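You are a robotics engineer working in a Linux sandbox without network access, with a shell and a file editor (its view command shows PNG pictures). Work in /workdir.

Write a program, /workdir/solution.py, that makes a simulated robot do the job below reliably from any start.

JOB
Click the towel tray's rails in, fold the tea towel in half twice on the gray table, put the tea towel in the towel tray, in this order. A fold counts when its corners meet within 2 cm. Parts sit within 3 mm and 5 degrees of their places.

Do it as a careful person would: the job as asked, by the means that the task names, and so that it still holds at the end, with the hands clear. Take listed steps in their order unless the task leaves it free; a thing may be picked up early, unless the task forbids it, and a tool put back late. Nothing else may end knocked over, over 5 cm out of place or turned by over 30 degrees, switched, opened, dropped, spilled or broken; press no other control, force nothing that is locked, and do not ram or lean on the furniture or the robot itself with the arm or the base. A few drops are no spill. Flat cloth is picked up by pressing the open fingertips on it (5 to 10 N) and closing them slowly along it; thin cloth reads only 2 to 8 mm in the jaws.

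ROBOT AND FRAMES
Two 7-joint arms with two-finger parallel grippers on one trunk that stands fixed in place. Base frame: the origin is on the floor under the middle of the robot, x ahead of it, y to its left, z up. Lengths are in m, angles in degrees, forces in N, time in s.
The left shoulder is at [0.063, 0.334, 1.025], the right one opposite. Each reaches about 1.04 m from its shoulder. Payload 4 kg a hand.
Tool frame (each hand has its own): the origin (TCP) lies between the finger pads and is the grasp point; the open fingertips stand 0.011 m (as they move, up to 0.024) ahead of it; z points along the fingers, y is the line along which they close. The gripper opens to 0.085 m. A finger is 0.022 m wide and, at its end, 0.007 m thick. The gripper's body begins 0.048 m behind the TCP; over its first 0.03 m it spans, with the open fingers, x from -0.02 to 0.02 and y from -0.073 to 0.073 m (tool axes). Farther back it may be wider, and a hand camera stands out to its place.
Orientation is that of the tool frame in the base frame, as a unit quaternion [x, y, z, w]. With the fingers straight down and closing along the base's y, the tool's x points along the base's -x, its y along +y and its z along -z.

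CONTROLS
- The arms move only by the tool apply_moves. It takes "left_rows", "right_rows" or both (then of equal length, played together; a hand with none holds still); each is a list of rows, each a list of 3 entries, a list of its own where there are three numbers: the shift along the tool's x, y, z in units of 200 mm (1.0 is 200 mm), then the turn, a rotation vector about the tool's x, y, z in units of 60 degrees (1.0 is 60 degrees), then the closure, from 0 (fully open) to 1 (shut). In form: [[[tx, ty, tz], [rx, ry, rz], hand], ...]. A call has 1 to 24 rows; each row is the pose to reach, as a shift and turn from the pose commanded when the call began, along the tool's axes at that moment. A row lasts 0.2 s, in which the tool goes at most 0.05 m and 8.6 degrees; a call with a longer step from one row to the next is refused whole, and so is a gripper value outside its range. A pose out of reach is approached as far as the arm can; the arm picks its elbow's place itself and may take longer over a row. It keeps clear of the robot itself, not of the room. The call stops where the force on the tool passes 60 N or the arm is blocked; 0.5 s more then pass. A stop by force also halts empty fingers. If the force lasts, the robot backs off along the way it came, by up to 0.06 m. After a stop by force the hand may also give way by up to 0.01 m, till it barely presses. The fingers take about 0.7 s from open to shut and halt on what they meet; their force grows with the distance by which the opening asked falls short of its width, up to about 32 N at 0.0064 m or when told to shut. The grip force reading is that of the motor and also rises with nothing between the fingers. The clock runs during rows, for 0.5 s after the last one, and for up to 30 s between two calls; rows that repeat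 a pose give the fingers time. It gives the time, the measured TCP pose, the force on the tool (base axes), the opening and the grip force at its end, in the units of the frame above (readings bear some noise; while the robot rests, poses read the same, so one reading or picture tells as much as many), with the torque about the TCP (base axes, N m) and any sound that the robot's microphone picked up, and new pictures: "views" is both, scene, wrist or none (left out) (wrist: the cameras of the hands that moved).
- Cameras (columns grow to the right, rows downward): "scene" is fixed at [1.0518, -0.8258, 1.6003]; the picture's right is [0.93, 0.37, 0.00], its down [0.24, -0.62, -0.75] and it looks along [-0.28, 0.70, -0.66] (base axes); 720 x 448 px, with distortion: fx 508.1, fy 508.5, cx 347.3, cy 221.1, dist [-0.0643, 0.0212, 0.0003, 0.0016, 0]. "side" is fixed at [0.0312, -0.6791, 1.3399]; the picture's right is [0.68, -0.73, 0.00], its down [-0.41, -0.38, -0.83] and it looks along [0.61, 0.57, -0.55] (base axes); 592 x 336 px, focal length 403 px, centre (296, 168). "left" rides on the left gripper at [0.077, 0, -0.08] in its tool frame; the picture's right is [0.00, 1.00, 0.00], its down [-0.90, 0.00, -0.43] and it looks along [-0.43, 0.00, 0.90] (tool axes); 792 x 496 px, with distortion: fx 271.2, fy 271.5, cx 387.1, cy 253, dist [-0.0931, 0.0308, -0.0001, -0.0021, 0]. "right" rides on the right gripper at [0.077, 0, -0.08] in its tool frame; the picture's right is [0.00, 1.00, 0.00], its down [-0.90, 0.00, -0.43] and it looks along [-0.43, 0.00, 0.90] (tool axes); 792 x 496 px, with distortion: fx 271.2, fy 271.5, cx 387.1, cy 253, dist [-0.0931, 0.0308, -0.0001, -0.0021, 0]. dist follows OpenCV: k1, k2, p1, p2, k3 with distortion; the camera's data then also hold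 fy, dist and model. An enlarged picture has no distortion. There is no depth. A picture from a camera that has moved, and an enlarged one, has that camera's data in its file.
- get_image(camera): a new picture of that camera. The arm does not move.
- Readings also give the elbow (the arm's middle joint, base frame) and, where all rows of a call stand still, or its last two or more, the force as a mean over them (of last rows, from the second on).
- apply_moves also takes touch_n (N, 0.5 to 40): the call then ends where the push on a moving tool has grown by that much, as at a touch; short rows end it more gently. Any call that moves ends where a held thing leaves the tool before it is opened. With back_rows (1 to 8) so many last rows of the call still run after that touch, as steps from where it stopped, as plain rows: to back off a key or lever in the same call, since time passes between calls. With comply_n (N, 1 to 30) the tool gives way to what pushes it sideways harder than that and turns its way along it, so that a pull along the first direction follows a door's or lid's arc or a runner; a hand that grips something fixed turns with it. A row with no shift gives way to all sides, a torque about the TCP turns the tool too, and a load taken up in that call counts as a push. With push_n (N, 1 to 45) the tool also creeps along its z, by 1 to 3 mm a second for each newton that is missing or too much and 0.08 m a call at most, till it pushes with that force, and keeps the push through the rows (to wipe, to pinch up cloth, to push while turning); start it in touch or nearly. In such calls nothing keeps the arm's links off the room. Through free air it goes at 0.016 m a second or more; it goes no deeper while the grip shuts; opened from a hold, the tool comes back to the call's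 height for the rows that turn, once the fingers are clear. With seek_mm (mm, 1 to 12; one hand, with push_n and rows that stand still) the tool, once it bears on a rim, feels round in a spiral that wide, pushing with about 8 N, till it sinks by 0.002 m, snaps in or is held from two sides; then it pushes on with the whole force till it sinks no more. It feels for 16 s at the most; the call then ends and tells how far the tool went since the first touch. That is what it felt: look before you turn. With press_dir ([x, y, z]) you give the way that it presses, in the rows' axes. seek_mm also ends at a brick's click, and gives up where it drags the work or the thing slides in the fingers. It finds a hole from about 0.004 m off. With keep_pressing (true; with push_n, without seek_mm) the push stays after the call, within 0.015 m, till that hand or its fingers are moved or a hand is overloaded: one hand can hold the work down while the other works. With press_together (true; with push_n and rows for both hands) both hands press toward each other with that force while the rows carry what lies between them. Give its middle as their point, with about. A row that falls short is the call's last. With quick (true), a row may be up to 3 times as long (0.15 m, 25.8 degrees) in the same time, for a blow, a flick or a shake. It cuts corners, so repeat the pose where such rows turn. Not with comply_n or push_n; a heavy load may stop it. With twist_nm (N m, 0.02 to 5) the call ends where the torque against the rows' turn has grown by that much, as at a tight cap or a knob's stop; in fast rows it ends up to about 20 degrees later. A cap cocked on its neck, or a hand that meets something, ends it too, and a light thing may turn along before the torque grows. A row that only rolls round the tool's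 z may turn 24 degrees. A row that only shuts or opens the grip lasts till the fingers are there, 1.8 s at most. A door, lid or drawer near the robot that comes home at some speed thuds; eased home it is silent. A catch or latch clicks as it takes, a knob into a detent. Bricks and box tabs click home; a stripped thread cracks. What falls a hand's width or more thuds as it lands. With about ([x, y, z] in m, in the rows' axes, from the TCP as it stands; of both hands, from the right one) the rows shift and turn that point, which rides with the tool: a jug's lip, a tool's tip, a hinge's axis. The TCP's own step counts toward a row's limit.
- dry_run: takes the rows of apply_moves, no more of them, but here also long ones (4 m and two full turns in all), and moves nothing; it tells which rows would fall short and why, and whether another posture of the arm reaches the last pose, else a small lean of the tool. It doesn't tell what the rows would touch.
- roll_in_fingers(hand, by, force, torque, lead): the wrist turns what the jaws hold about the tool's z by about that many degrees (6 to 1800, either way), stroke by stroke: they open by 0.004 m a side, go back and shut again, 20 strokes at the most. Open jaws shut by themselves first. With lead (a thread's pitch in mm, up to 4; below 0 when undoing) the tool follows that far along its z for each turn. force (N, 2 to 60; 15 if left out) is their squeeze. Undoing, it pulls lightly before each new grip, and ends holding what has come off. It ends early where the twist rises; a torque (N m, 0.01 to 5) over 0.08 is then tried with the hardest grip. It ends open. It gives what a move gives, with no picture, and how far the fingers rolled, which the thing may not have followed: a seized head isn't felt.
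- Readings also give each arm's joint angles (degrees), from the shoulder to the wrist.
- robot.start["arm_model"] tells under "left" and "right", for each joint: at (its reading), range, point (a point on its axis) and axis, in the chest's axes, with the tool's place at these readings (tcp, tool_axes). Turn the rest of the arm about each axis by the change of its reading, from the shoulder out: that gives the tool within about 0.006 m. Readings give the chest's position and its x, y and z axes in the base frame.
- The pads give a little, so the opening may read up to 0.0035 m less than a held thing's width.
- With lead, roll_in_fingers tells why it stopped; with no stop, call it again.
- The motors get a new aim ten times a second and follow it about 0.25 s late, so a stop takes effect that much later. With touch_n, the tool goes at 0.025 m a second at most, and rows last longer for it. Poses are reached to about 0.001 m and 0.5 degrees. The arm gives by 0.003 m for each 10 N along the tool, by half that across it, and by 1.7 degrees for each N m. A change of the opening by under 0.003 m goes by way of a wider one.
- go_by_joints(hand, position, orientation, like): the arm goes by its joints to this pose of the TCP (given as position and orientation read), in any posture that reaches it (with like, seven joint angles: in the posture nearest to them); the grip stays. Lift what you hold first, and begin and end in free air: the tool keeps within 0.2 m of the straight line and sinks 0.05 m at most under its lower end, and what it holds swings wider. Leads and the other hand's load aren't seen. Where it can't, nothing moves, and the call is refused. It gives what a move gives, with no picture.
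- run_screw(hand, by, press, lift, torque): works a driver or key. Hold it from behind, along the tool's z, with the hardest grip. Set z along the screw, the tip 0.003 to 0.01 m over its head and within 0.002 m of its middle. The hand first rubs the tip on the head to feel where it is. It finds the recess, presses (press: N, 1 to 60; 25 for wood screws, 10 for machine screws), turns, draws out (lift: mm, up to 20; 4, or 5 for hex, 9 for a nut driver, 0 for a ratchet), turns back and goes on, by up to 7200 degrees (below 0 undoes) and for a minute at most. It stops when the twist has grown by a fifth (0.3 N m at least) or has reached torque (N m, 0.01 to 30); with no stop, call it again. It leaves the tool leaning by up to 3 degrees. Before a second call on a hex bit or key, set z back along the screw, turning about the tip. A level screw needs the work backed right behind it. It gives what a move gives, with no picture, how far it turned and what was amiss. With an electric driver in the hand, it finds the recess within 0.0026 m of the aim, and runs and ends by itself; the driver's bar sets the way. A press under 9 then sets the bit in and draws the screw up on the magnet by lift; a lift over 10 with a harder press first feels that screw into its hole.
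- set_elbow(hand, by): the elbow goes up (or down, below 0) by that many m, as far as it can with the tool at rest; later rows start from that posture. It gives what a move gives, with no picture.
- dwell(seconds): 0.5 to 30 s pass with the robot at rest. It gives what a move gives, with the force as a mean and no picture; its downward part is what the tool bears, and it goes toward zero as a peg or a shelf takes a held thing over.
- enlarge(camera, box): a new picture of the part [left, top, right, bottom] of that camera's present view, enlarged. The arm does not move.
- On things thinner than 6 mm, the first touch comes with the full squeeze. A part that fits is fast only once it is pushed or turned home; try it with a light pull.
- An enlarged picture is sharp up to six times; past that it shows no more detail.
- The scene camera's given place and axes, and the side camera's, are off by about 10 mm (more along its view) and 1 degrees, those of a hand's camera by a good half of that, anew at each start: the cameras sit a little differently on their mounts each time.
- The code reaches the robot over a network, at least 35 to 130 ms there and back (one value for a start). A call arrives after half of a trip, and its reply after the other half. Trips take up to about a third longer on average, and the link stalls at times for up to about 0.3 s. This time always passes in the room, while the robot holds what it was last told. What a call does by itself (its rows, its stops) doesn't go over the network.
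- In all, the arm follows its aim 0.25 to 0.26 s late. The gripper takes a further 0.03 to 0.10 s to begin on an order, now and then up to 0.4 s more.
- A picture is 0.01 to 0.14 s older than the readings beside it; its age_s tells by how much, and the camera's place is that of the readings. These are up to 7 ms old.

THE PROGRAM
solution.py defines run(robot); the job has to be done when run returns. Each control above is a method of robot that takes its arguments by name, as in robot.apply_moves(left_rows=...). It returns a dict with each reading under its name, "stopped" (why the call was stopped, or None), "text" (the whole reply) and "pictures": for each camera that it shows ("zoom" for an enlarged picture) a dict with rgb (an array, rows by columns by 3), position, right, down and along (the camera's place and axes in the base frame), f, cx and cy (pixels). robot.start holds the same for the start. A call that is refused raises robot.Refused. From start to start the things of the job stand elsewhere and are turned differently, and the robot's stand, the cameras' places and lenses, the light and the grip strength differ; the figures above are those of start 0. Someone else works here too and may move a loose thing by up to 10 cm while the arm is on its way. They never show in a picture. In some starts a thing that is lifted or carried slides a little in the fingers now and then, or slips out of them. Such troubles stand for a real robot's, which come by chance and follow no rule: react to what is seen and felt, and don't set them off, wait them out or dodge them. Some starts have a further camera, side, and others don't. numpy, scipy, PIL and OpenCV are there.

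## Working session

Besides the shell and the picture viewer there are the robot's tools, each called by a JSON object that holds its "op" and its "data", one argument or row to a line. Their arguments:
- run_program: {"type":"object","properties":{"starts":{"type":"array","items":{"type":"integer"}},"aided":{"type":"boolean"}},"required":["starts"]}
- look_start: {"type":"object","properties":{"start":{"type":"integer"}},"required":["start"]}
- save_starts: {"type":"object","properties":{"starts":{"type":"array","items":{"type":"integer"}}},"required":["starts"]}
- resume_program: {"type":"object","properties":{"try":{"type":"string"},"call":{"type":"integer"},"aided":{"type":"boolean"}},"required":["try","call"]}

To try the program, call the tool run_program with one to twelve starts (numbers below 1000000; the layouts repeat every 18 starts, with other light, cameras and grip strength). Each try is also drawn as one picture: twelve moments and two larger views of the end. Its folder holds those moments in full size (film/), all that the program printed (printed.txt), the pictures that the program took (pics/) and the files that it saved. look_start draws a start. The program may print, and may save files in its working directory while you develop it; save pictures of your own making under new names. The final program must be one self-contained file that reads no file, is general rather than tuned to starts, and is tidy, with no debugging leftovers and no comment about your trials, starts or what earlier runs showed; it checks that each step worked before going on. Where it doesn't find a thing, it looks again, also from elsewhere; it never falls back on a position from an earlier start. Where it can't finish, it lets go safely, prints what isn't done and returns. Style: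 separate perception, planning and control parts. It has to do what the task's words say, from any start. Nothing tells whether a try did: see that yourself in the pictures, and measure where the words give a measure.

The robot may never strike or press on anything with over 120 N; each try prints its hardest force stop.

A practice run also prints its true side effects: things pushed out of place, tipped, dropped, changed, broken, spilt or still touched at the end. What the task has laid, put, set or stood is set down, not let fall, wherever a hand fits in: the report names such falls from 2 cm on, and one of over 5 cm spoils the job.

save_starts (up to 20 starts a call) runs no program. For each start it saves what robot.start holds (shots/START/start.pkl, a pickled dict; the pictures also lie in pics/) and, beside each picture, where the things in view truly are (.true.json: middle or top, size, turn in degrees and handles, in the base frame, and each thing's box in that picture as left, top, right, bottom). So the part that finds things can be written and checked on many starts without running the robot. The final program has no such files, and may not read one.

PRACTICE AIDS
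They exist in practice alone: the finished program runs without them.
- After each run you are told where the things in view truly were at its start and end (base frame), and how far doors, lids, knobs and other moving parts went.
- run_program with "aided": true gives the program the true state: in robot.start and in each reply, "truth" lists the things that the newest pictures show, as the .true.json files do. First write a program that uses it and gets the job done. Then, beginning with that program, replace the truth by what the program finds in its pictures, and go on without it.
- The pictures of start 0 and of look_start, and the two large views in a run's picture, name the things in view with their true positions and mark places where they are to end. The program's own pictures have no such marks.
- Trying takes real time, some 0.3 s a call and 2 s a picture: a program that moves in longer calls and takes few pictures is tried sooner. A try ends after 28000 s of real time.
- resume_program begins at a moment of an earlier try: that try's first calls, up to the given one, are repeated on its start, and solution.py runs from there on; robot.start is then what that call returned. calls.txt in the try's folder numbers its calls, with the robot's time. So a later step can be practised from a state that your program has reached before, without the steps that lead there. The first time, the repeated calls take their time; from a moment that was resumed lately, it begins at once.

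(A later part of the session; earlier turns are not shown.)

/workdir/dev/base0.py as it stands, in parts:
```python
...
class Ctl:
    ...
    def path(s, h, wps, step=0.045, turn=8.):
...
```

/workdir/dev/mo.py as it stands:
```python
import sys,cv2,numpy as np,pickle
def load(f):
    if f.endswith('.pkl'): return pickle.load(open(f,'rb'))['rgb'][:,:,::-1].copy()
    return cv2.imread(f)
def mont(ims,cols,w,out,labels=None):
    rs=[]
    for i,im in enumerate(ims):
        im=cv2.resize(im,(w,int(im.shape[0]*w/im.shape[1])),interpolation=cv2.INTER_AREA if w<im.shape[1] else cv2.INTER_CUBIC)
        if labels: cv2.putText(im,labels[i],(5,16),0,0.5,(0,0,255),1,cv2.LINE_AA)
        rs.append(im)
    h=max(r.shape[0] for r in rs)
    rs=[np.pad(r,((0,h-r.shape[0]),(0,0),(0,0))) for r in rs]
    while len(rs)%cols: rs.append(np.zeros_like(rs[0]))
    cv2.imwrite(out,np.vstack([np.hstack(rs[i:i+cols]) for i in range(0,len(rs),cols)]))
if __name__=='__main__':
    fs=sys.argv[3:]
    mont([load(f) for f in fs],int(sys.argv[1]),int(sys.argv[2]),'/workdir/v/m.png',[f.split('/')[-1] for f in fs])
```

{"op": "run_program", "data": {
  "starts": [0,3,4,10,12,5],
  "aided": true
}}

```text
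start 0: the program ran to its end; ended at 42 s after 21 calls; force stops 0; side effects: none; picture: runs/008_start0/film.png
truly, at the start (base frame, m): long rail middle [0.654, 0.44, 0.757], turned 83.0 degrees; long rail middle [0.771, 0.302, 0.757], turned -82.0 degrees; short rail middle [0.769, 0.366, 0.757], turned 4.0 degrees; short rail middle [0.687, -0.14, 0.757], turned 24.0 degrees; tea towel middle [0.777, 0.104, 0.758], its own corners [[0.686, 0.204, 0.741], [0.706, 0.049, 0.741], [0.901, 0.025, 0.742], [0.873, 0.233, 0.742]], 23% lying open; gray table top [0.845, 0.025, 0.74], turned -90.0 degrees; towel tray top [0.71, -0.35, 0.749], turned -90.0 degrees; door lever middle [0.339, 0.622, 1.021], turned to -0.0 degrees (shut 0.0, open 40.0)
truly, at the end (base frame, m): long rail middle [0.654, 0.44, 0.757], turned 83.0 degrees; long rail middle [0.771, 0.302, 0.757], turned -82.0 degrees; short rail middle [0.769, 0.366, 0.757], turned 4.0 degrees; short rail middle [0.687, -0.14, 0.757], turned 24.0 degrees; tea towel middle [0.777, 0.104, 0.758], its own corners [[0.686, 0.204, 0.741], [0.706, 0.049, 0.741], [0.901, 0.025, 0.742], [0.873, 0.233, 0.742]], 23% lying open; gray table top [0.845, 0.025, 0.74], turned -90.0 degrees; towel tray top [0.71, -0.35, 0.749], turned -90.0 degrees; towel tray middle [0.71, -0.35, 0.747], turned -90.0 degrees
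truly, parts that move: door lever turns from 0 (shut) to 40 (open) degrees: -0 at the start, -0 to -0 on the way, -0 at the end
left 8.3 [0.5796, 0.3002, 1.0198] [5.5, 14.4, 1.9, 100.3, 1.5, 40.4, -4.6]
right 16.2 [0.58, -0.33, 1.0202] [0.5, 14.3, 0.8, 100.6, -0.4, 40.1, 0.5]
t=17.8 real=10 left p=[0.6514 0.3986 0.9739] err=[ 2.3 -1.4  1.6] aerr=[0.2 0.1 0.1] F=[1.3, 0.0, -0.6] T=[0.01, 0.06, 0.03] gap=0.0851 gf=0.0 J=[-6.5, 31.8, 2.0, 78.6, -3.5, 54.9, 9.5] stop=None
t=17.8 real=10 right p=[ 0.6411 -0.3493  0.9403] err=[-0.1  0.7 -1.1] aerr=[ 0.1 -0.1  0.1] F=[0.4, -0.3, -0.9] T=[0.01, -0.02, 0.01] gap=0.0852 gf=0.1 J=[-1.8, 31.7, 1.0, 85.4, -1.8, 47.8, 3.7] stop=None
t=21.5 real=15 left p=[0.6477 0.3013 0.9711] err=[-1.4  1.3 -1.2] aerr=[-0.1 -0.2 -0.1] F=[0.2, 0.2, 0.3] T=[-0.01, -0.03, -0.05] gap=0.0851 gf=0.0 J=[4.6, 30.7, 2.6, 81.1, -1.0, 53.0, -2.0] stop=None
t=21.5 real=15 right p=[ 0.6986 -0.2946  0.9061] err=[ 0.1 -1.3  1. ] aerr=[ 0.   0.2 -0.4] F=[-0.6, -0.5, 0.1] T=[-0.01, 0.01, 0.01] gap=0.0852 gf=0.1 J=[20.9, 51.8, 29.7, 56.5, -12.0, 72.5, -89.2] stop=None
t=28.1 real=22 left p=[0.6488 0.1501 0.9729] err=[-0.3  0.1  0.6] aerr=[-0.2 -0.1 -0. ] F=[0.1, -0.6, 0.1] T=[-0.04, 0.05, 0.01] gap=0.0851 gf=0.1 J=[21.6, 34.7, 4.3, 73.6, 2.5, 57.4, -19.5] stop=None
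t=28.1 real=22 right p=[ 0.6982 -0.4063  0.905 ] err=[-0.3  0.4 -0.1] aerr=[0.2 0.1 0.1] F=[-0.9, 0.8, -0.7] T=[0.03, -0.01, 0.0] gap=0.0852 gf=0.1 J=[-23.2, 54.1, -27.7, 52.8, 10.8, 74.0, 94.0] stop=None
t=31.6 real=25 left p=[0.6489 0.048  0.9727] err=[-0.2 -2.   0.4] aerr=[0.2 0.1 0.4] F=[0.1, 0.2, -0.3] T=[-0.04, 0.01, -0.02] gap=0.0851 gf=0.1 J=[31.5, 41.0, 5.4, 62.1, 3.9, 64.1, -29.5] stop=None
t=31.6 real=25 right p=[ 0.5654 -0.3514  0.8651] err=[ 0.3 -1.4  0.7] aerr=[-0.3  0.2 -0.2] F=[0.2, -0.5, 0.6] T=[-0.01, 0.02, -0.01] gap=0.0852 gf=0.2 J=[-33.3, 37.3, -39.8, 134.7, -28.9, -35.8, 40.6] stop=None
t=35.5 real=30 right p=[ 0.3986 -0.5482  1.0501] err=[-1.4  1.8  0.1] aerr=[ 0.  -0.3  0.4] F=[-0.5, 0.9, 0.3] T=[-0.02, 0.01, 0.0] gap=0.0852 gf=0.1 J=[-24.2, 5.0, 18.0, 102.8, -13.4, 61.8, 17.6] stop=None
t=38.7 real=33 left p=[ 0.6673 -0.2221  0.9155] err=[-1.7  0.6 -0.5] aerr=[ 0.1 -0.  -0.2] F=[-0.3, 1.1, 0.6] T=[0.01, 0.02, 0.02] gap=0.0851 gf=0.1 J=[25.7, 62.7, -31.2, 42.4, 10.1, 48.7, 51.7] stop=None
t=41.9 real=36 left p=[ 0.606  -0.2351  0.9239] err=[1.7 1.4 0.7] aerr=[-0.2  0.  -0.2] F=[-1.0, -0.1, -0.3] T=[0.0, 0.05, -0.01] gap=0.0851 gf=0.1 J=[45.4, 47.4, 1.9, 70.8, -13.5, 22.3, -33.9] stop=None

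start 3: the program ran to its end; ended at 40 s after 21 calls; force stops 0; side effects: none; picture: runs/008_start3/film.png
truly, at the start (base frame, m): long rail middle [0.654, 0.45, 0.757], turned -92.0 degrees; long rail middle [0.679, 0.349, 0.757], turned -76.0 degrees; short rail middle [0.649, 0.167, 0.757], turned -29.0 degrees; short rail middle [0.662, -0.143, 0.757], turned 168.0 degrees; tea towel middle [0.777, 0.004, 0.758], its own corners [[0.686, 0.104, 0.741], [0.706, -0.051, 0.741], [0.901, -0.075, 0.742], [0.873, 0.133, 0.742]], 23% lying open; gray table top [0.845, -0.075, 0.74], turned -90.0 degrees; towel tray top [0.71, -0.45, 0.749], turned -90.0 degrees; door lever middle [0.339, 0.522, 1.021], turned to -0.0 degrees (shut 0.0, open 40.0)
truly, at the end (base frame, m): long rail middle [0.654, 0.45, 0.757], turned -92.0 degrees; long rail middle [0.679, 0.349, 0.757], turned -76.0 degrees; short rail middle [0.649, 0.167, 0.757], turned -29.0 degrees; short rail middle [0.662, -0.143, 0.757], turned 168.0 degrees; tea towel middle [0.777, 0.004, 0.758], its own corners [[0.686, 0.104, 0.741], [0.706, -0.051, 0.741], [0.901, -0.075, 0.742], [0.873, 0.133, 0.742]], 23% lying open; gray table top [0.845, -0.075, 0.74], turned -90.0 degrees; towel tray top [0.71, -0.45, 0.749], turned -90.0 degrees; towel tray middle [0.71, -0.45, 0.747], turned -90.0 degrees
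truly, parts that move: door lever turns from 0 (shut) to 40 (open) degrees: -0 at the start, -0 to -0 on the way, -0 at the end
1]
right 16.3 [0.5801, -0.3292, 1.0199] [-1.8, 14.4, -2.3, 100.3, 1.2, 40.4, -1.0]
t=17.7 real=14 left p=[0.6489 0.401  0.972 ] err=[-0.2  1.  -0.3] aerr=[-0.2 -0.1 -0.1] F=[0.1, -0.2, 0.2] T=[-0.03, 0.02, 0.02] gap=0.0852 gf=0.1 J=[-8.4, 31.5, -0.3, 79.4, -2.7, 54.2, 9.6] stop=None
t=17.7 real=14 right p=[ 0.6418 -0.4516  0.9409] err=[ 0.6 -1.6 -0.5] aerr=[ 0.4 -0.1  0.2] F=[-0.5, -0.3, 0.9] T=[-0.03, 0.02, 0.01] gap=0.0853 gf=0.1 J=[-14.2, 33.6, -0.2, 82.0, -5.2, 50.0, 17.0] stop=None
t=21.0 real=19 left p=[0.6483 0.2969 0.9732] err=[-0.8 -3.1  0.9] aerr=[ 0.1 -0.1  0. ] F=[0.8, -0.6, -0.2] T=[-0.01, -0.01, 0.02] gap=0.0852 gf=0.1 J=[4.4, 30.8, 1.2, 80.4, 0.6, 53.7, -3.8] stop=None
t=21.0 real=19 right p=[ 0.6984 -0.3932  0.9049] err=[-0.1  0.1 -0.2] aerr=[-0.6 -0.1 -0.3] F=[0.1, -0.1, 0.1] T=[0.02, 0.02, -0.02] gap=0.0853 gf=0.2 J=[13.2, 50.6, 30.9, 59.7, -13.0, 68.7, -79.6] stop=None
t=27.2 real=25 left p=[0.6496 0.15   0.9722] err=[ 0.5  0.  -0.1] aerr=[ 0.2 -0.1  0. ] F=[-1.0, 0.9, -0.9] T=[0.01, 0.0, -0.03] gap=0.0852 gf=0.0 J=[21.0, 35.0, 2.8, 73.2, 4.0, 57.7, -20.7] stop=None
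t=27.2 real=25 right p=[ 0.6985 -0.5056  0.905 ] err=[ 0.   1.1 -0.1] aerr=[-0.   0.4  0.3] F=[0.3, 0.9, -0.2] T=[-0.04, 0.0, -0.02] gap=0.0853 gf=0.2 J=[-28.5, 58.9, -25.1, 41.3, 9.5, 81.9, 104.0] stop=None
t=30.4 real=30 left p=[0.6505 0.0477 0.9724] err=[ 1.4 -2.3  0.1] aerr=[-0.1  0.4  0.2] F=[0.1, 0.1, -1.1] T=[-0.06, -0.04, -0.04] gap=0.0852 gf=0.1 J=[30.4, 41.3, 3.6, 61.4, 4.9, 64.5, -29.7] stop=None
t=30.4 real=30 right p=[ 0.5656 -0.4506  0.864 ] err=[ 0.5 -0.6 -0.4] aerr=[-0.1 -0.2 -0.1] F=[-0.5, 0.1, 0.3] T=[0.02, -0.01, 0.05] gap=0.0853 gf=0.1 J=[-60.3, 45.9, -54.2, 130.6, -30.2, -29.8, 63.1] stop=None
t=33.8 real=34 right p=[ 0.4019 -0.5541  1.0461] err=[ 1.9 -4.1 -3.9] aerr=[ 0.2 -0.2  0.1] F=[0.2, 0.5, 0.0] T=[0.02, 0.03, 0.0] gap=0.0853 gf=0.0 J=[-37.4, 6.2, 4.0, 102.1, -12.1, 60.9, 16.2] stop=None
t=37.3 real=37 left p=[ 0.6671 -0.311   0.9181] err=[-1.9 11.7  2.1] aerr=[-0.3 -0.   1.5] F=[0.0, 0.5, 0.6] T=[-0.02, 0.01, 0.0] gap=0.0852 gf=0.1 J=[40.8, 78.2, -25.1, 2.1, 8.7, 68.4, 48.5] stop=None
   TEXT ['left hand out of reach, approached as far as the arm can: row 13 (row 13: joint 4 at its end (1 is at the shoulder); short by 0.008 m and 2.0 degrees)']
t=40.4 real=41 left p=[ 0.6025 -0.3392  0.9256] err=[-1.8 -2.7  2.4] aerr=[ 0.1 -0.   0. ] F=[0.3, -0.7, 0.4] T=[-0.02, -0.03, -0.01] gap=0.0852 gf=0.1 J=[53.4, 58.5, 6.5, 46.6, -7.3, 35.2, -47.6] stop=None

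start 4: the program ran to its end; ended at 41 s after 21 calls; force stops 0; side effects: none; picture: runs/008_start4/film.png
truly, at the start (base frame, m): long rail middle [0.662, 0.304, 0.757], turned 90.0 degrees; long rail middle [0.663, 0.438, 0.757], turned -64.0 degrees; short rail middle [0.65, 0.546, 0.757], turned -9.0 degrees; short rail middle [0.636, -0.14, 0.757], turned -147.0 degrees; tea towel middle [0.777, 0.104, 0.758], its own corners [[0.686, 0.204, 0.741], [0.706, 0.049, 0.741], [0.901, 0.025, 0.742], [0.873, 0.233, 0.742]], 23% lying open; gray table top [0.845, 0.025, 0.74], turned -90.0 degrees; towel tray top [0.71, -0.35, 0.749], turned -90.0 degrees; door lever middle [0.339, 0.622, 1.021], turned to -0.0 degrees (shut 0.0, open 40.0); towel tray middle [0.71, -0.35, 0.747], turned -90.0 degrees
truly, at the end (base frame, m): long rail middle [0.662, 0.304, 0.757], turned 90.0 degrees; long rail middle [0.663, 0.438, 0.757], turned -64.0 degrees; short rail middle [0.65, 0.546, 0.757], turned -9.0 degrees; short rail middle [0.636, -0.14, 0.757], turned -147.0 degrees; tea towel middle [0.777, 0.104, 0.758], its own corners [[0.686, 0.204, 0.741], [0.706, 0.049, 0.741], [0.901, 0.025, 0.742], [0.873, 0.233, 0.742]], 23% lying open; gray table top [0.845, 0.025, 0.74], turned -90.0 degrees; towel tray top [0.71, -0.35, 0.749], turned -90.0 degrees; towel tray middle [0.71, -0.35, 0.747], turned -90.0 degrees
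truly, parts that move: door lever turns from 0 (shut) to 40 (open) degrees: -0 at the start, -0 to -0 on the way, -0 at the end
left 8.4 [0.5801, 0.3003, 1.0201] [6.7, 14.5, 3.1, 100.2, 1.6, 40.6, -4.9]
right 16.1 [0.58, -0.33, 1.0198] [-0.5, 14.5, -0.4, 100.3, 0.1, 40.4, 0.2]
t=17.6 real=11 left p=[0.6484 0.3996 0.9723] err=[-0.7 -0.4 -0. ] aerr=[-0.2 -0.3 -0. ] F=[0.3, -0.2, 1.0] T=[-0.01, 0.06, 0.02] gap=0.0852 gf=0.1 J=[-8.0, 31.3, 0.1, 79.8, -3.0, 53.8, 9.6] stop=None
t=17.6 real=11 right p=[ 0.6417 -0.352   0.9412] err=[ 0.5 -2.  -0.2] aerr=[ 0.3 -0.2  0. ] F=[-0.8, 1.5, 0.0] T=[-0.01, 0.01, 0.01] gap=0.085 gf=0.0 J=[-2.9, 31.7, -0.2, 85.3, -1.2, 47.8, 3.5] stop=None
t=21.0 real=16 left p=[0.6483 0.3009 0.9736] err=[-0.8  0.9  1.3] aerr=[-0.1  0.2 -0.1] F=[0.2, -0.6, 0.0] T=[0.03, 0.01, 0.03] gap=0.0852 gf=0.1 J=[3.8, 30.9, 1.3, 80.1, -0.1, 54.2, -2.7] stop=None
t=21.0 real=16 right p=[ 0.6973 -0.2933  0.9057] err=[-1.2  0.   0.6] aerr=[ 0.   0.1 -0.3] F=[0.4, -0.1, 0.8] T=[0.02, -0.01, 0.0] gap=0.085 gf=0.2 J=[20.8, 51.4, 28.9, 57.0, -11.2, 72.0, -89.6] stop=None
t=27.4 real=22 left p=[0.6503 0.1492 0.9711] err=[ 1.2 -0.8 -1.2] aerr=[ 0.2 -0.1  0. ] F=[0.6, 1.0, -0.2] T=[-0.06, 0.04, -0.02] gap=0.0852 gf=0.0 J=[21.2, 35.2, 3.1, 73.0, 3.8, 57.8, -20.5] stop=None
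t=27.4 real=22 right p=[ 0.6985 -0.4072  0.9061] err=[ 0.  -0.5  1. ] aerr=[0.2 0.2 0.1] F=[-0.1, 0.1, -0.4] T=[0.0, 0.03, -0.02] gap=0.085 gf=0.0 J=[-23.5, 54.4, -28.5, 52.5, 11.4, 74.3, 93.7] stop=None
t=30.7 real=27 left p=[0.648  0.0505 0.9739] err=[-1.1  0.5  1.6] aerr=[-0.3  0.2 -0. ] F=[-0.3, 0.3, -0.3] T=[-0.03, 0.01, 0.02] gap=0.0852 gf=0.0 J=[30.4, 40.5, 3.8, 62.6, 4.6, 63.7, -29.4] stop=None
t=30.7 real=27 right p=[ 0.5649 -0.3486  0.8628] err=[-0.2  1.4 -1.6] aerr=[ 0.  -0.  -0.1] F=[-0.6, -0.8, 0.2] T=[-0.01, -0.01, 0.01] gap=0.085 gf=0.0 J=[-33.8, 38.4, -41.1, 135.2, -29.0, -37.5, 40.9] stop=None
t=34.5 real=32 right p=[ 0.3985 -0.5467  1.051 ] err=[-1.5  3.3  1. ] aerr=[-0.1  0.  -0. ] F=[-0.3, -0.5, -0.4] T=[0.0, -0.02, -0.04] gap=0.085 gf=0.0 J=[-22.6, 4.7, 19.2, 102.9, -12.9, 61.7, 16.6] stop=None
t=37.8 real=34 left p=[ 0.6714 -0.2269  0.9158] err=[ 2.4 -4.2 -0.2] aerr=[0.  0.1 0.1] F=[-0.4, -0.5, 0.6] T=[0.07, 0.01, 0.02] gap=0.0852 gf=0.0 J=[26.4, 63.8, -31.7, 39.6, 11.1, 50.3, 51.1] stop=None
t=40.8 real=38 left p=[ 0.605  -0.2354  0.9212] err=[ 0.7  1.1 -2. ] aerr=[-0.5 -0.3 -0. ] F=[-0.3, -0.2, 0.5] T=[0.0, 0.0, 0.01] gap=0.0852 gf=0.1 J=[45.1, 47.4, 1.2, 71.7, -12.7, 20.9, -34.4] stop=None

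start 10: the program ran to its end; ended at 41 s after 21 calls; force stops 0; side effects: none; picture: runs/008_start10/film.png
truly, at the start (base frame, m): long rail middle [0.753, 0.423, 0.757], turned -91.0 degrees; long rail middle [0.684, 0.317, 0.757], turned 95.0 degrees; short rail middle [0.761, 0.392, 0.757], turned 0.0 degrees; short rail middle [0.757, -0.173, 0.757], turned -5.0 degrees; tea towel middle [0.777, 0.104, 0.758], its own corners [[0.686, 0.204, 0.741], [0.706, 0.049, 0.741], [0.901, 0.025, 0.742], [0.873, 0.233, 0.742]], 23% lying open; gray table top [0.845, 0.025, 0.74], turned -90.0 degrees; towel tray top [0.71, -0.35, 0.749], turned -90.0 degrees; door lever middle [0.339, 0.622, 1.021], turned to -0.0 degrees (shut 0.0, open 40.0); towel tray middle [0.71, -0.35, 0.747], turned -90.0 degrees
truly, at the end (base frame, m): long rail middle [0.753, 0.423, 0.757], turned -91.0 degrees; long rail middle [0.684, 0.317, 0.757], turned 95.0 degrees; short rail middle [0.761, 0.392, 0.757], turned 0.0 degrees; short rail middle [0.757, -0.173, 0.757], turned -5.0 degrees; tea towel middle [0.777, 0.104, 0.758], its own corners [[0.686, 0.204, 0.741], [0.706, 0.049, 0.741], [0.901, 0.025, 0.742], [0.873, 0.233, 0.742]], 23% lying open; gray table top [0.845, 0.025, 0.74], turned -90.0 degrees; towel tray top [0.71, -0.35, 0.749], turned -90.0 degrees; towel tray middle [0.71, -0.35, 0.747], turned -90.0 degrees
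truly, parts that move: door lever turns from 0 (shut) to 40 (open) degrees: -0 at the start, -0 to -0 on the way, -0 at the end
left 8.5 [0.5798, 0.2998, 1.0198] [6.9, 14.3, 3.3, 100.7, 1.4, 40.0, -5.1]
right 16.4 [0.5801, -0.3302, 1.02] [-1.0, 14.2, -1.0, 100.7, 0.4, 39.9, -0.3]
t=17.9 real=11 left p=[0.649  0.3999 0.9726] err=[-0.1 -0.1  0.3] aerr=[-0.3  0.1 -0.4] F=[-0.4, 0.2, 1.1] T=[0.02, -0.02, 0.01] gap=0.0853 gf=0.1 J=[-7.9, 31.6, 0.5, 79.1, -3.4, 54.7, 10.2] stop=None
t=17.9 real=11 right p=[ 0.6404 -0.3489  0.9399] err=[-0.8  1.1 -1.5] aerr=[0.2 0.1 0.4] F=[0.6, -1.0, 0.5] T=[0.03, -0.02, -0.01] gap=0.0851 gf=0.0 J=[-3.0, 31.8, -0.8, 85.3, -0.6, 48.0, 3.0] stop=None
t=21.4 real=15 left p=[0.6503 0.3    0.9704] err=[ 1.2  0.  -1.9] aerr=[0.2 0.2 0.1] F=[0.3, -0.4, -0.9] T=[0.03, 0.0, 0.01] gap=0.0853 gf=0.0 J=[4.7, 31.4, 2.1, 79.9, -0.1, 54.0, -3.1] stop=None
t=21.4 real=15 right p=[ 0.698  -0.2948  0.9063] err=[-0.5 -1.5  1.2] aerr=[-0.2  0.3 -0. ] F=[-1.2, 0.3, 0.1] T=[0.04, -0.04, 0.02] gap=0.0851 gf=0.0 J=[20.3, 51.5, 28.2, 56.6, -10.7, 72.3, -89.6] stop=None
t=27.8 real=21 left p=[0.649  0.1513 0.9723] err=[-0.1  1.3 -0. ] aerr=[-0.2  0.1  0.1] F=[-0.3, 0.3, -0.3] T=[0.01, -0.05, -0.01] gap=0.0853 gf=0.1 J=[21.0, 34.8, 3.4, 73.6, 3.1, 57.4, -19.8] stop=None
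t=27.8 real=21 right p=[ 0.6978 -0.4073  0.9035] err=[-0.7 -0.6 -1.6] aerr=[ 0.  -0.  -0.1] F=[1.2, 0.0, 0.1] T=[-0.01, 0.0, -0.02] gap=0.0851 gf=0.0 J=[-23.7, 54.2, -28.9, 53.3, 12.0, 73.4, 93.2] stop=None
t=31.2 real=25 left p=[0.6499 0.0511 0.9732] err=[0.8 1.1 0.9] aerr=[-0.2  0.1  0.1] F=[0.1, 0.1, -0.6] T=[0.0, 0.03, 0.03] gap=0.0853 gf=0.1 J=[30.6, 40.6, 4.4, 62.6, 4.4, 63.5, -29.1] stop=None
t=31.2 real=25 right p=[ 0.5655 -0.3507  0.8652] err=[ 0.4 -0.7  0.8] aerr=[-0.  -0.   0.4] F=[-0.5, 0.8, -0.3] T=[-0.01, 0.01, 0.04] gap=0.0851 gf=0.1 J=[-34.6, 38.0, -41.1, 134.8, -28.6, -36.3, 41.4] stop=None
t=35.0 real=30 right p=[ 0.4    -0.5495  1.0515] err=[0.  0.5 1.5] aerr=[ 0.  0. -0.] F=[1.2, -0.5, -0.2] T=[0.01, 0.03, 0.04] gap=0.0851 gf=0.1 J=[-27.7, 5.2, 14.0, 102.2, -12.7, 62.0, 16.5] stop=None
t=38.2 real=32 left p=[ 0.669  -0.2218  0.9156] err=[ 0.   0.9 -0.4] aerr=[ 0.5 -0.1 -0.1] F=[0.0, -0.6, 1.1] T=[-0.01, 0.01, 0.0] gap=0.0853 gf=0.1 J=[26.0, 63.0, -31.4, 41.4, 10.9, 49.6, 51.3] stop=None
t=41.3 real=35 left p=[ 0.6031 -0.2361  0.9229] err=[-1.2  0.4 -0.3] aerr=[-0.4  0.   0.1] F=[-0.1, -0.2, 0.5] T=[-0.04, 0.01, -0.02] gap=0.0853 gf=0.1 J=[45.6, 47.3, 1.8, 71.4, -12.9, 21.6, -34.9] stop=None

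start 12: the program ran to its end; ended at 42 s after 21 calls; force stops 0; side effects: none; picture: runs/008_start12/film.png
truly, at the start (base frame, m): long rail middle [0.662, 0.322, 0.757], turned 80.0 degrees; long rail middle [0.659, 0.385, 0.757], turned -85.0 degrees; short rail middle [0.751, 0.247, 0.757], turned 167.0 degrees; short rail middle [0.661, -0.105, 0.757], turned -119.0 degrees; tea towel middle [0.777, 0.054, 0.758], its own corners [[0.686, 0.154, 0.741], [0.706, -0.001, 0.741], [0.901, -0.025, 0.742], [0.873, 0.183, 0.742]], 23% lying open; gray table top [0.845, -0.025, 0.74], turned -90.0 degrees; towel tray top [0.71, -0.4, 0.749], turned -90.0 degrees; door lever middle [0.339, 0.572, 1.021], turned to -0.0 degrees (shut 0.0, open 40.0); towel tray middle [0.71, -0.4, 0.747], turned -90.0 degrees
truly, at the end (base frame, m): long rail middle [0.662, 0.322, 0.757], turned 80.0 degrees; long rail middle [0.659, 0.385, 0.757], turned -85.0 degrees; short rail middle [0.751, 0.247, 0.757], turned 167.0 degrees; short rail middle [0.661, -0.105, 0.757], turned -119.0 degrees; tea towel middle [0.777, 0.054, 0.758], its own corners [[0.686, 0.154, 0.741], [0.706, -0.001, 0.741], [0.901, -0.025, 0.742], [0.873, 0.183, 0.742]], 23% lying open; gray table top [0.845, -0.025, 0.74], turned -90.0 degrees; towel tray top [0.71, -0.4, 0.749], turned -90.0 degrees; towel tray middle [0.71, -0.4, 0.747], turned -90.0 degrees
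truly, parts that move: door lever turns from 0 (shut) to 40 (open) degrees: -0 at the start, -0 to -0 on the way, -0 at the end
left 8.5 [0.5802, 0.2998, 1.0199] [2.5, 14.6, -2.1, 100.1, 3.5, 40.5, -6.3]
right 16.3 [0.5798, -0.33, 1.0199] [-0.7, 14.3, -0.6, 100.5, 0.0, 40.2, 0.1]
t=17.8 real=10 left p=[0.6472 0.3997 0.9698] err=[-1.9 -0.3 -2.5] aerr=[-0.2 -0.2  0.6] F=[-0.4, 0.8, -0.2] T=[0.02, 0.04, -0.01] gap=0.0853 gf=0.1 J=[-7.9, 31.3, 0.2, 80.2, -2.8, 53.4, 8.9] stop=None
t=17.8 real=10 right p=[ 0.6409 -0.399   0.9399] err=[-0.3  1.  -1.5] aerr=[-0.4 -0.1  0.1] F=[-0.3, 0.0, 0.4] T=[0.01, 0.03, 0.0] gap=0.0852 gf=0.1 J=[-7.9, 32.3, -0.1, 84.6, -2.2, 48.2, 9.1] stop=None
t=21.1 real=15 left p=[0.651  0.301  0.9713] err=[ 1.9  1.  -1. ] aerr=[ 0.  -0.2 -0.2] F=[1.1, 0.6, -0.2] T=[0.01, 0.0, 0.0] gap=0.0853 gf=0.1 J=[3.9, 31.2, 1.2, 80.2, 0.2, 53.4, -2.7] stop=None
t=21.1 real=15 right p=[ 0.7002 -0.3431  0.9066] err=[1.7 0.2 1.5] aerr=[-0.1  0.2 -0.2] F=[-1.1, -0.2, 0.0] T=[0.0, -0.04, 0.01] gap=0.0852 gf=0.1 J=[16.5, 51.0, 29.3, 57.9, -11.8, 70.8, -84.6] stop=None
t=27.3 real=20 left p=[0.6478 0.1502 0.9714] err=[-1.3  0.2 -0.9] aerr=[0.2 0.2 0. ] F=[0.0, 0.2, 0.2] T=[0.01, -0.03, 0.02] gap=0.0853 gf=0.2 J=[21.1, 35.0, 3.0, 73.3, 3.8, 57.9, -20.6] stop=None
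t=27.3 real=20 right p=[ 0.6977 -0.4563  0.9046] err=[-0.8  0.4 -0.5] aerr=[-0.5  0.1  0.1] F=[-0.1, -0.4, 0.6] T=[0.0, -0.03, 0.01] gap=0.0852 gf=0.1 J=[-26.3, 56.0, -27.1, 48.6, 11.1, 76.9, 98.4] stop=None
t=30.8 real=25 left p=[0.6493 0.0513 0.973 ] err=[0.2 1.3 0.7] aerr=[-0.2 -0.1  0.1] F=[-0.1, -0.8, -0.6] T=[0.01, 0.0, 0.01] gap=0.0853 gf=0.0 J=[30.2, 40.6, 3.7, 62.7, 4.7, 63.4, -29.5] stop=None
t=30.8 real=25 right p=[ 0.5663 -0.3993  0.8648] err=[1.2 0.7 0.4] aerr=[ 0.1 -0.2 -0.1] F=[0.6, 0.7, -0.9] T=[-0.02, -0.03, 0.01] gap=0.0852 gf=0.0 J=[-48.5, 41.9, -48.6, 133.3, -28.1, -33.9, 51.2] stop=None
t=34.4 real=29 right p=[ 0.4016 -0.5534  1.0514] err=[ 1.6 -3.4  1.4] aerr=[0.2 0.3 0.4] F=[0.0, 0.1, -0.1] T=[0.0, 0.03, 0.01] gap=0.0852 gf=0.0 J=[-32.4, 6.0, 9.3, 101.1, -12.3, 62.5, 16.6] stop=None
t=38.4 real=32 left p=[ 0.6687 -0.2687  0.9166] err=[-0.3  4.   0.6] aerr=[-0.1 -0.1  0. ] F=[0.0, 0.0, -0.6] T=[-0.03, -0.01, -0.01] gap=0.0853 gf=0.2 J=[32.2, 68.2, -29.8, 28.3, 10.8, 55.3, 49.8] stop=None
t=42.3 real=35 left p=[ 0.6041 -0.2897  0.92  ] err=[-0.2 -3.2 -3.2] aerr=[-0.   0.  -0.3] F=[0.3, 0.8, 0.2] T=[0.0, -0.02, 0.0] gap=0.0853 gf=0.0 J=[49.2, 52.9, 2.5, 59.9, -6.9, 27.4, -43.1] stop=None

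start 5: the program ran to its end; ended at 41 s after 21 calls; force stops 0; side effects: none; picture: runs/008_start5/film.png
truly, at the start (base frame, m): long rail middle [0.74, 0.506, 0.757], turned -89.0 degrees; long rail middle [0.64, 0.454, 0.757], turned -99.0 degrees; short rail middle [0.745, 0.315, 0.757], turned 42.0 degrees; short rail middle [0.728, -0.109, 0.757], turned 145.0 degrees; tea towel middle [0.777, 0.104, 0.758], its own corners [[0.686, 0.204, 0.741], [0.706, 0.049, 0.741], [0.901, 0.025, 0.742], [0.873, 0.233, 0.742]], 23% lying open; gray table top [0.845, 0.025, 0.74], turned -90.0 degrees; towel tray top [0.71, -0.35, 0.749], turned -90.0 degrees; towel tray middle [0.71, -0.35, 0.747], turned -90.0 degrees; door lever middle [0.339, 0.622, 1.021], turned to -0.0 degrees (shut 0.0, open 40.0)
truly, at the end (base frame, m): long rail middle [0.74, 0.506, 0.757], turned -89.0 degrees; long rail middle [0.64, 0.454, 0.757], turned -99.0 degrees; short rail middle [0.745, 0.315, 0.757], turned 42.0 degrees; short rail middle [0.728, -0.109, 0.757], turned 145.0 degrees; tea towel middle [0.777, 0.104, 0.758], its own corners [[0.686, 0.204, 0.741], [0.706, 0.049, 0.741], [0.901, 0.025, 0.742], [0.873, 0.233, 0.742]], 23% lying open; gray table top [0.845, 0.025, 0.74], turned -90.0 degrees; towel tray top [0.71, -0.35, 0.749], turned -90.0 degrees; towel tray middle [0.71, -0.35, 0.747], turned -90.0 degrees
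truly, parts that move: door lever turns from 0 (shut) to 40 (open) degrees: -0 at the start, -0 to -0 on the way, -0 at the end
left 9.3 [0.5799, 0.3001, 1.0203] [6.2, 14.2, 2.6, 100.6, 1.6, 40.0, -4.7]
right 17.3 [0.5799, -0.3298, 1.0204] [0.5, 14.3, 0.8, 100.5, -0.5, 40.3, 0.5]
t=18.7 real=11 left p=[0.6471 0.4014 0.9723] err=[-2.   1.4 -0. ] aerr=[-0.3  0.2 -0. ] F=[-0.7, -0.4, 0.0] T=[0.03, 0.03, 0.01] gap=0.0852 gf=0.0 J=[-8.4, 31.5, 0.1, 79.5, -3.1, 54.5, 9.9] stop=None
t=18.7 real=11 right p=[ 0.6409 -0.351   0.9408] err=[-0.3 -1.  -0.6] aerr=[ 0.1 -0.3  0. ] F=[-0.5, 0.0, -0.1] T=[-0.02, 0.01, 0.02] gap=0.0852 gf=0.0 J=[-2.0, 31.5, 0.9, 85.8, -1.8, 47.4, 3.8] stop=None
t=22.1 real=15 left p=[0.6499 0.2999 0.9711] err=[ 0.8 -0.1 -1.2] aerr=[0.2 0.2 0. ] F=[0.3, 0.1, 0.9] T=[-0.02, -0.03, -0.01] gap=0.0852 gf=0.1 J=[4.3, 31.3, 1.6, 80.0, 0.3, 53.9, -3.3] stop=None
t=22.1 real=15 right p=[ 0.6986 -0.292   0.9055] err=[0.1 1.3 0.4] aerr=[-0.4  0.1  0.1] F=[-0.4, -0.8, 0.3] T=[0.04, 0.02, 0.01] gap=0.0852 gf=0.0 J=[21.4, 51.8, 29.8, 56.7, -11.7, 72.2, -89.2] stop=None
t=28.4 real=21 left p=[0.65   0.1495 0.972 ] err=[ 0.9 -0.5 -0.3] aerr=[-0.2 -0.1 -0.1] F=[0.6, 0.6, -0.1] T=[-0.02, 0.03, 0.0] gap=0.0852 gf=0.1 J=[20.8, 35.0, 2.8, 73.2, 3.4, 57.6, -20.0] stop=None
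t=28.4 real=21 right p=[ 0.6982 -0.4065  0.9041] err=[-0.3  0.2 -1. ] aerr=[-0.2  0.1 -0.1] F=[0.3, 1.2, 0.3] T=[-0.06, 0.03, 0.01] gap=0.0852 gf=0.0 J=[-23.0, 54.1, -27.6, 53.0, 11.0, 73.7, 93.6] stop=None
t=31.8 real=25 left p=[0.6504 0.0477 0.9725] err=[ 1.3 -2.3  0.2] aerr=[-0.2  0.1  0.1] F=[-0.7, 0.4, 0.6] T=[-0.03, -0.04, 0.01] gap=0.0852 gf=0.0 J=[30.7, 41.0, 4.0, 61.9, 4.7, 63.8, -29.6] stop=None
t=31.8 real=25 right p=[ 0.5631 -0.351   0.8641] err=[-2.  -1.  -0.3] aerr=[ 0.3 -0.  -0.2] F=[-0.7, 1.3, 0.1] T=[-0.03, 0.02, -0.01] gap=0.0852 gf=0.0 J=[-34.6, 38.0, -41.2, 135.3, -28.6, -36.8, 40.7] stop=None
t=34.7 real=29 right p=[ 0.4009 -0.5486  1.0505] err=[0.9 1.4 0.5] aerr=[-0.2 -0.1  0.3] F=[0.3, -0.4, -0.4] T=[0.01, 0.03, -0.01] gap=0.0852 gf=0.0 J=[-28.4, 5.2, 12.9, 102.4, -12.5, 61.6, 16.3] stop=None
t=38.1 real=32 left p=[ 0.6703 -0.2227  0.9153] err=[ 1.3 -0.  -0.7] aerr=[ 0.2 -0.1  0.1] F=[0.4, -0.1, 0.4] T=[-0.01, 0.02, 0.0] gap=0.0852 gf=0.1 J=[25.8, 63.3, -31.9, 41.3, 11.1, 49.4, 51.2] stop=None
t=41.1 real=35 left p=[ 0.6037 -0.235   0.9231] err=[-0.6  1.5 -0.1] aerr=[-0.1 -0.  -0. ] F=[0.2, -0.7, 0.8] T=[-0.02, 0.0, -0.01] gap=0.0852 gf=0.1 J=[45.3, 47.3, 1.4, 71.3, -12.1, 21.9, -35.1] stop=None
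```

```bash
cd /workdir; ls runs
```

```text
002_start0
003_start0
004_start6
005_start6
006_start6
007_start6
008_start0
008_start10
008_start12
008_start3
008_start4
008_start5
```

```bash
cd /workdir/runs; python ../dev/mo.py 3 500 008_start3/cal_*.pkl 008_start4/sur0.pkl 008_start10/sur0.pkl 008_start12/sur1.pkl; python - <<'E'
import pickle,numpy as np
from scipy.spatial.transform import Rotation as Rot
np.set_printoptions(precision=2,suppress=True)
for s in (0,3):
  for i in range(4):
    p=pickle.load(open(f'008_start{s}/cal_right{i}.pkl','rb')); st=p['state']
    R=Rot.from_quat(st['right_orientation']).as_matrix()
    print((p['position']-st['right_position'])@R*1000, p['along']@R*100, p['f'],p['cx'],p['cy'])
E
```

```text
[ 76.46  -0.05 -81.33] [-43.12  -0.11  90.22] 271.2 387.1 253.0
[ 76.95   0.76 -81.07] [-43.04   0.16  90.26] 271.2 387.1 253.0
[ 76.83  -0.58 -81.23] [-43.05  -0.19  90.27] 271.2 387.1 253.0
[ 77.11  -0.06 -80.85] [-43.22  -0.07  90.18] 271.2 387.1 253.0
[ 76.97   1.51 -81.31] [-42.86   0.04  90.35] 271.2 387.1 253.0
[ 77.88  -0.04 -81.37] [-43.04  -0.06  90.25] 271.2 387.1 253.0
[ 76.15  -0.   -81.16] [-42.99   0.06  90.28] 271.2 387.1 253.0
[ 77.61   0.63 -81.22] [-42.95   0.    90.3 ] 271.2 387.1 253.0
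```

View /workdir/v/m.png

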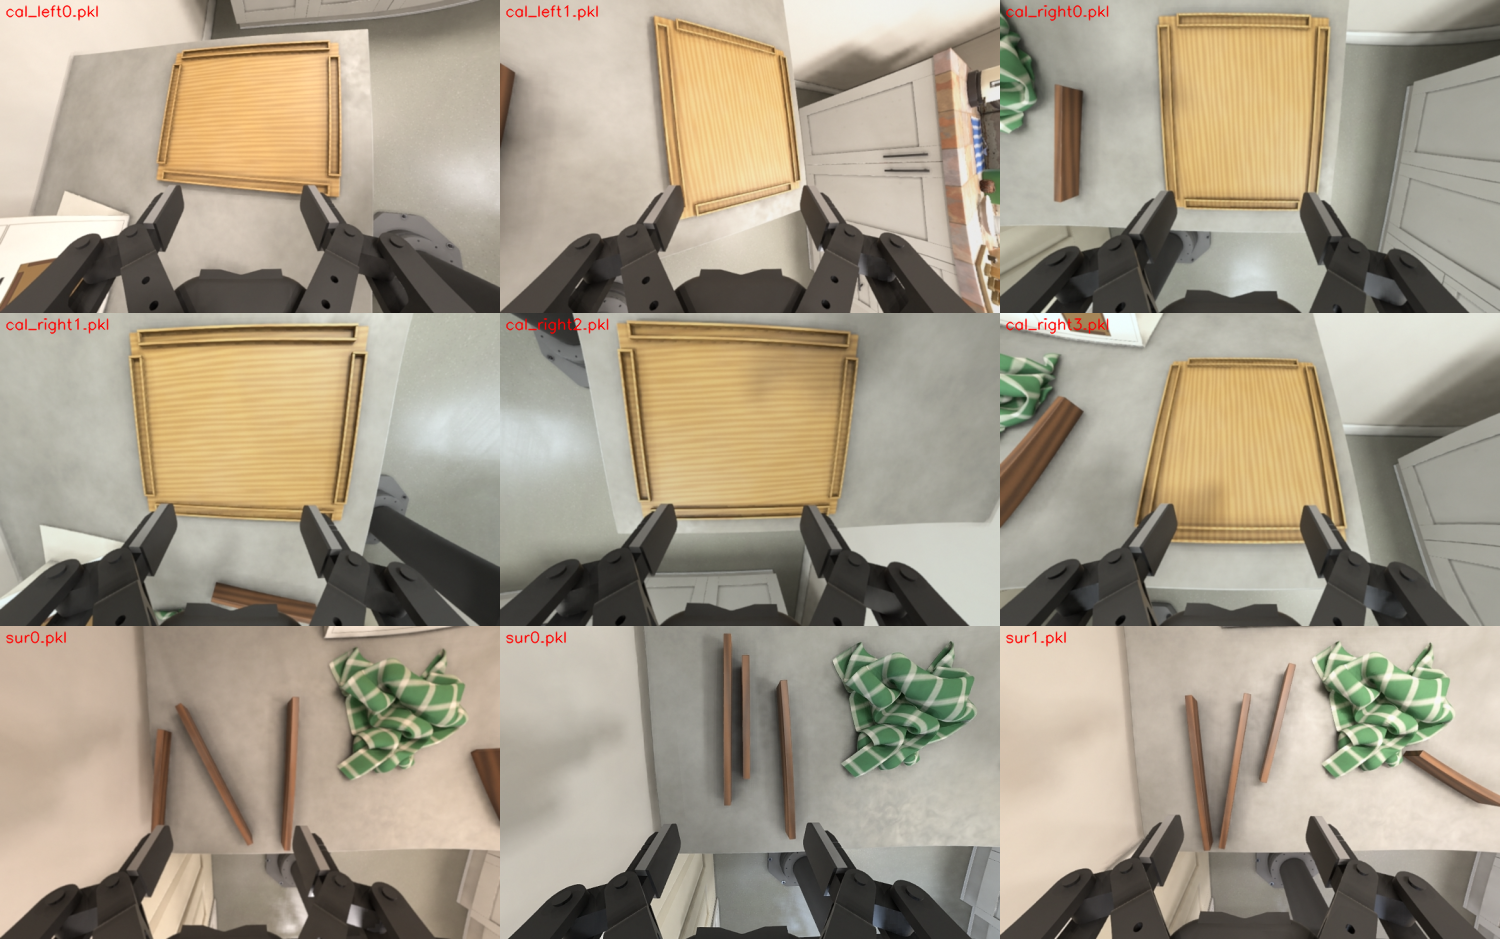

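```bash
cd /workdir; mkdir -p src; cat > src/00_head.py <<'E'
"""Assemble the towel tray, fold the tea towel twice and lay it in the tray.

The file has four parts: perception (pictures to poses), planning (poses to grasps and paths),
control (paths to robot calls) and the job itself, which checks each step before the next.
Lengths are in metres, angles in degrees and forces in newtons, in the robot's base frame.
"""
import itertools
from dataclasses import dataclass, replace

import cv2
import numpy as np
from scipy import ndimage
from scipy.optimize import least_squares
from scipy.spatial.transform import Rotation

E
cat > src/10_geom.py <<'E'
# Dimensions of the things.
TABLE_Z = 0.74
RAIL_THICKNESS, RAIL_HEIGHT = 0.012, 0.034
SHORT, LONG = 0.20, 0.28
TRAY_HALF = np.array([0.16, 0.135])
TRAY_FLOOR, TRAY_RIM = 0.009, 0.015
SLOT_INSET, SLOT_WALL = 0.010, 0.0036

UP = np.array([0.0, 0.0, 1.0])


def heading(angle):
    """The level unit vector that points at this angle."""
    return np.array([np.cos(np.radians(angle)), np.sin(np.radians(angle))])


def angle_of(vector):
    return np.degrees(np.arctan2(vector[1], vector[0]))


def wrap(angle, period=360.0):
    return (angle + period / 2) % period - period / 2


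def norm(vector):
    return np.linalg.norm(vector, axis=-1)


def unit(vector):
    return vector / np.maximum(norm(vector), 1e-12)[..., None]


def above(xy, height):
    """The point at this height over a place on the table."""
    return np.array([xy[0], xy[1], TABLE_Z + height])


@dataclass(frozen=True)
class Box:
    """An upright box: its middle and heading, half sizes, and heights over the table."""
    xy: np.ndarray
    yaw: float
    half: np.ndarray
    foot: float
    top: float

    @property
    def axes(self):
        return np.array([heading(self.yaw), heading(self.yaw + 90)])

    @property
    def length(self):
        return 2 * self.half[0]

    def at(self, along, across=0.0):
        return self.xy + np.array([along, across]) @ self.axes

    def distance(self, points):
        """Signed level distance from points to the footprint."""
        excess = np.abs((np.asarray(points)[..., :2] - self.xy) @ self.axes.T) - self.half
        return norm(np.maximum(excess, 0)) + np.minimum(excess.max(axis=-1), 0)

    def shifted(self, step):
        return replace(self, xy=self.xy + step[:2], yaw=self.yaw + step[2])


E
cat > src/20_view.py <<'E'
# ---------------------------------------------------------------------------------------------
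# Perception
# ---------------------------------------------------------------------------------------------

class View:
    """A picture with its camera, and the colour classes of its pixels."""

    def __init__(self, picture, mount_error=np.zeros(6)):
        self.given_origin = np.array(picture["position"], float)
        self.given_axes = np.array([picture["right"], picture["down"], picture["along"]], float)
        self.matrix = np.array([[picture["f"], 0, picture["cx"]],
                                [0, picture.get("fy", picture["f"]), picture["cy"]], [0, 0, 1]], float)
        self.distortion = np.array(picture.get("dist", np.zeros(5)), float)
        self.correct(mount_error)
        self.colour = self._balanced(np.asarray(picture["rgb"], np.float32))
        smooth = cv2.GaussianBlur(self.colour, (0, 0), 0.8)
        self.hue, self.saturation, self.value = cv2.split(cv2.cvtColor(smooth, cv2.COLOR_RGB2HSV))

    def correct(self, mount_error):
        """Apply the camera's shift and turn on its mount, both in the camera's own axes."""
        self.origin = self.given_origin + mount_error[:3] @ self.given_axes
        self.axes = Rotation.from_rotvec(mount_error[3:], degrees=True).as_matrix().T @ self.given_axes

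    def _balanced(self, rgb):
        """Scale the colours so that the gray table reads (1, 1, 1)."""
        x, y = np.meshgrid(np.linspace(0.52, 0.92, 40), np.linspace(-0.5, 0.45, 95))
        pixels, seen = self.project(np.stack([x, y, np.full_like(x, TABLE_Z)], -1), rgb.shape)
        samples = rgb[pixels[seen][:, 1].astype(int), pixels[seen][:, 0].astype(int)]
        samples = samples[(samples.min(axis=1) > 0.72 * samples.max(axis=1)) & (samples.max(axis=1) > 85)]
        if len(samples) < 30:
            samples = rgb.reshape(-1, 3)
        level = samples.mean(axis=1, keepdims=True) + 1
        return rgb / (np.median(samples / level, axis=0) * np.median(level)).astype(np.float32)

    def project(self, points, shape=None):
        """Pixels of these points, and which of them lie within the picture."""
        rows, columns = (shape or self.colour.shape)[:2]
        local = (points - self.origin) @ self.axes.T
        depth = np.maximum(local[..., 2], 1e-3)
        x, y = local[..., 0] / depth, local[..., 1] / depth
        r2 = x * x + y * y
        k1, k2, p1, p2, k3 = self.distortion
        gain = 1 + r2 * (k1 + r2 * (k2 + r2 * k3))
        u = self.matrix[0, 0] * (x * gain + 2 * p1 * x * y + p2 * (r2 + 2 * x * x)) + self.matrix[0, 2]
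        v = self.matrix[1, 1] * (y * gain + 2 * p2 * x * y + p1 * (r2 + 2 * y * y)) + self.matrix[1, 2]
        seen = (local[..., 2] > 0.01) & (u >= 1) & (u <= columns - 2) & (v >= 1) & (v <= rows - 2)
        return np.clip(np.stack([u, v], -1), -1e4, 1e4).astype(np.float32), seen

    def sight_lines(self, pixels):
        """Directions through these pixels, in the camera's axes."""
        flat = cv2.undistortPointsIter(np.asarray(pixels, float).reshape(-1, 1, 2), self.matrix,
                                       self.distortion, None, None, (3, 40, 1e-6)).reshape(-1, 2)
        return np.column_stack([flat, np.ones(len(flat))])

    def meet(self, lines, height):
        """Where sight lines cross the level at this height over the table."""
        rays = lines @ self.axes
        reach = (TABLE_Z + height - self.origin[2]) / np.minimum(rays[:, 2], -1e-3)
        return self.origin[:2] + rays[:, :2] * reach[:, None]


E
cat src/*.py > /tmp/sol.py; cd runs; python - <<'E'
import sys,pickle; sys.path[:0]=['/tmp','/workdir/dev']
from sol import *
import mo,glob
ims=[]
for f in ['008_start3/cal_right3','008_start4/sur0','008_start10/sur0','008_start12/sur1','008_start0/sur1','008_start5/sur3']:
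    v=View(pickle.load(open(f+'.pkl','rb')))
    H,_,_=np.histogram2d(v.saturation[:310].ravel(),((v.hue[:310]+20)%360).ravel(),bins=[100,200],range=[[0,1],[0,200]])
    im=cv2.resize(cv2.applyColorMap((np.log1p(H)*30).clip(0,255).astype(np.uint8),cv2.COLORMAP_JET),(600,300),interpolation=0)
    for h in range(0,200,20): cv2.putText(im,str(h-20),(h*3,295),0,0.35,(255,255,255)); im[280:,h*3]=255
    for s in range(10): im[s*30,:10]=255
    ims.append(im)
mo.mont(ims,2,600,'/workdir/v/m.png')
E
```

```text
(no output)
```

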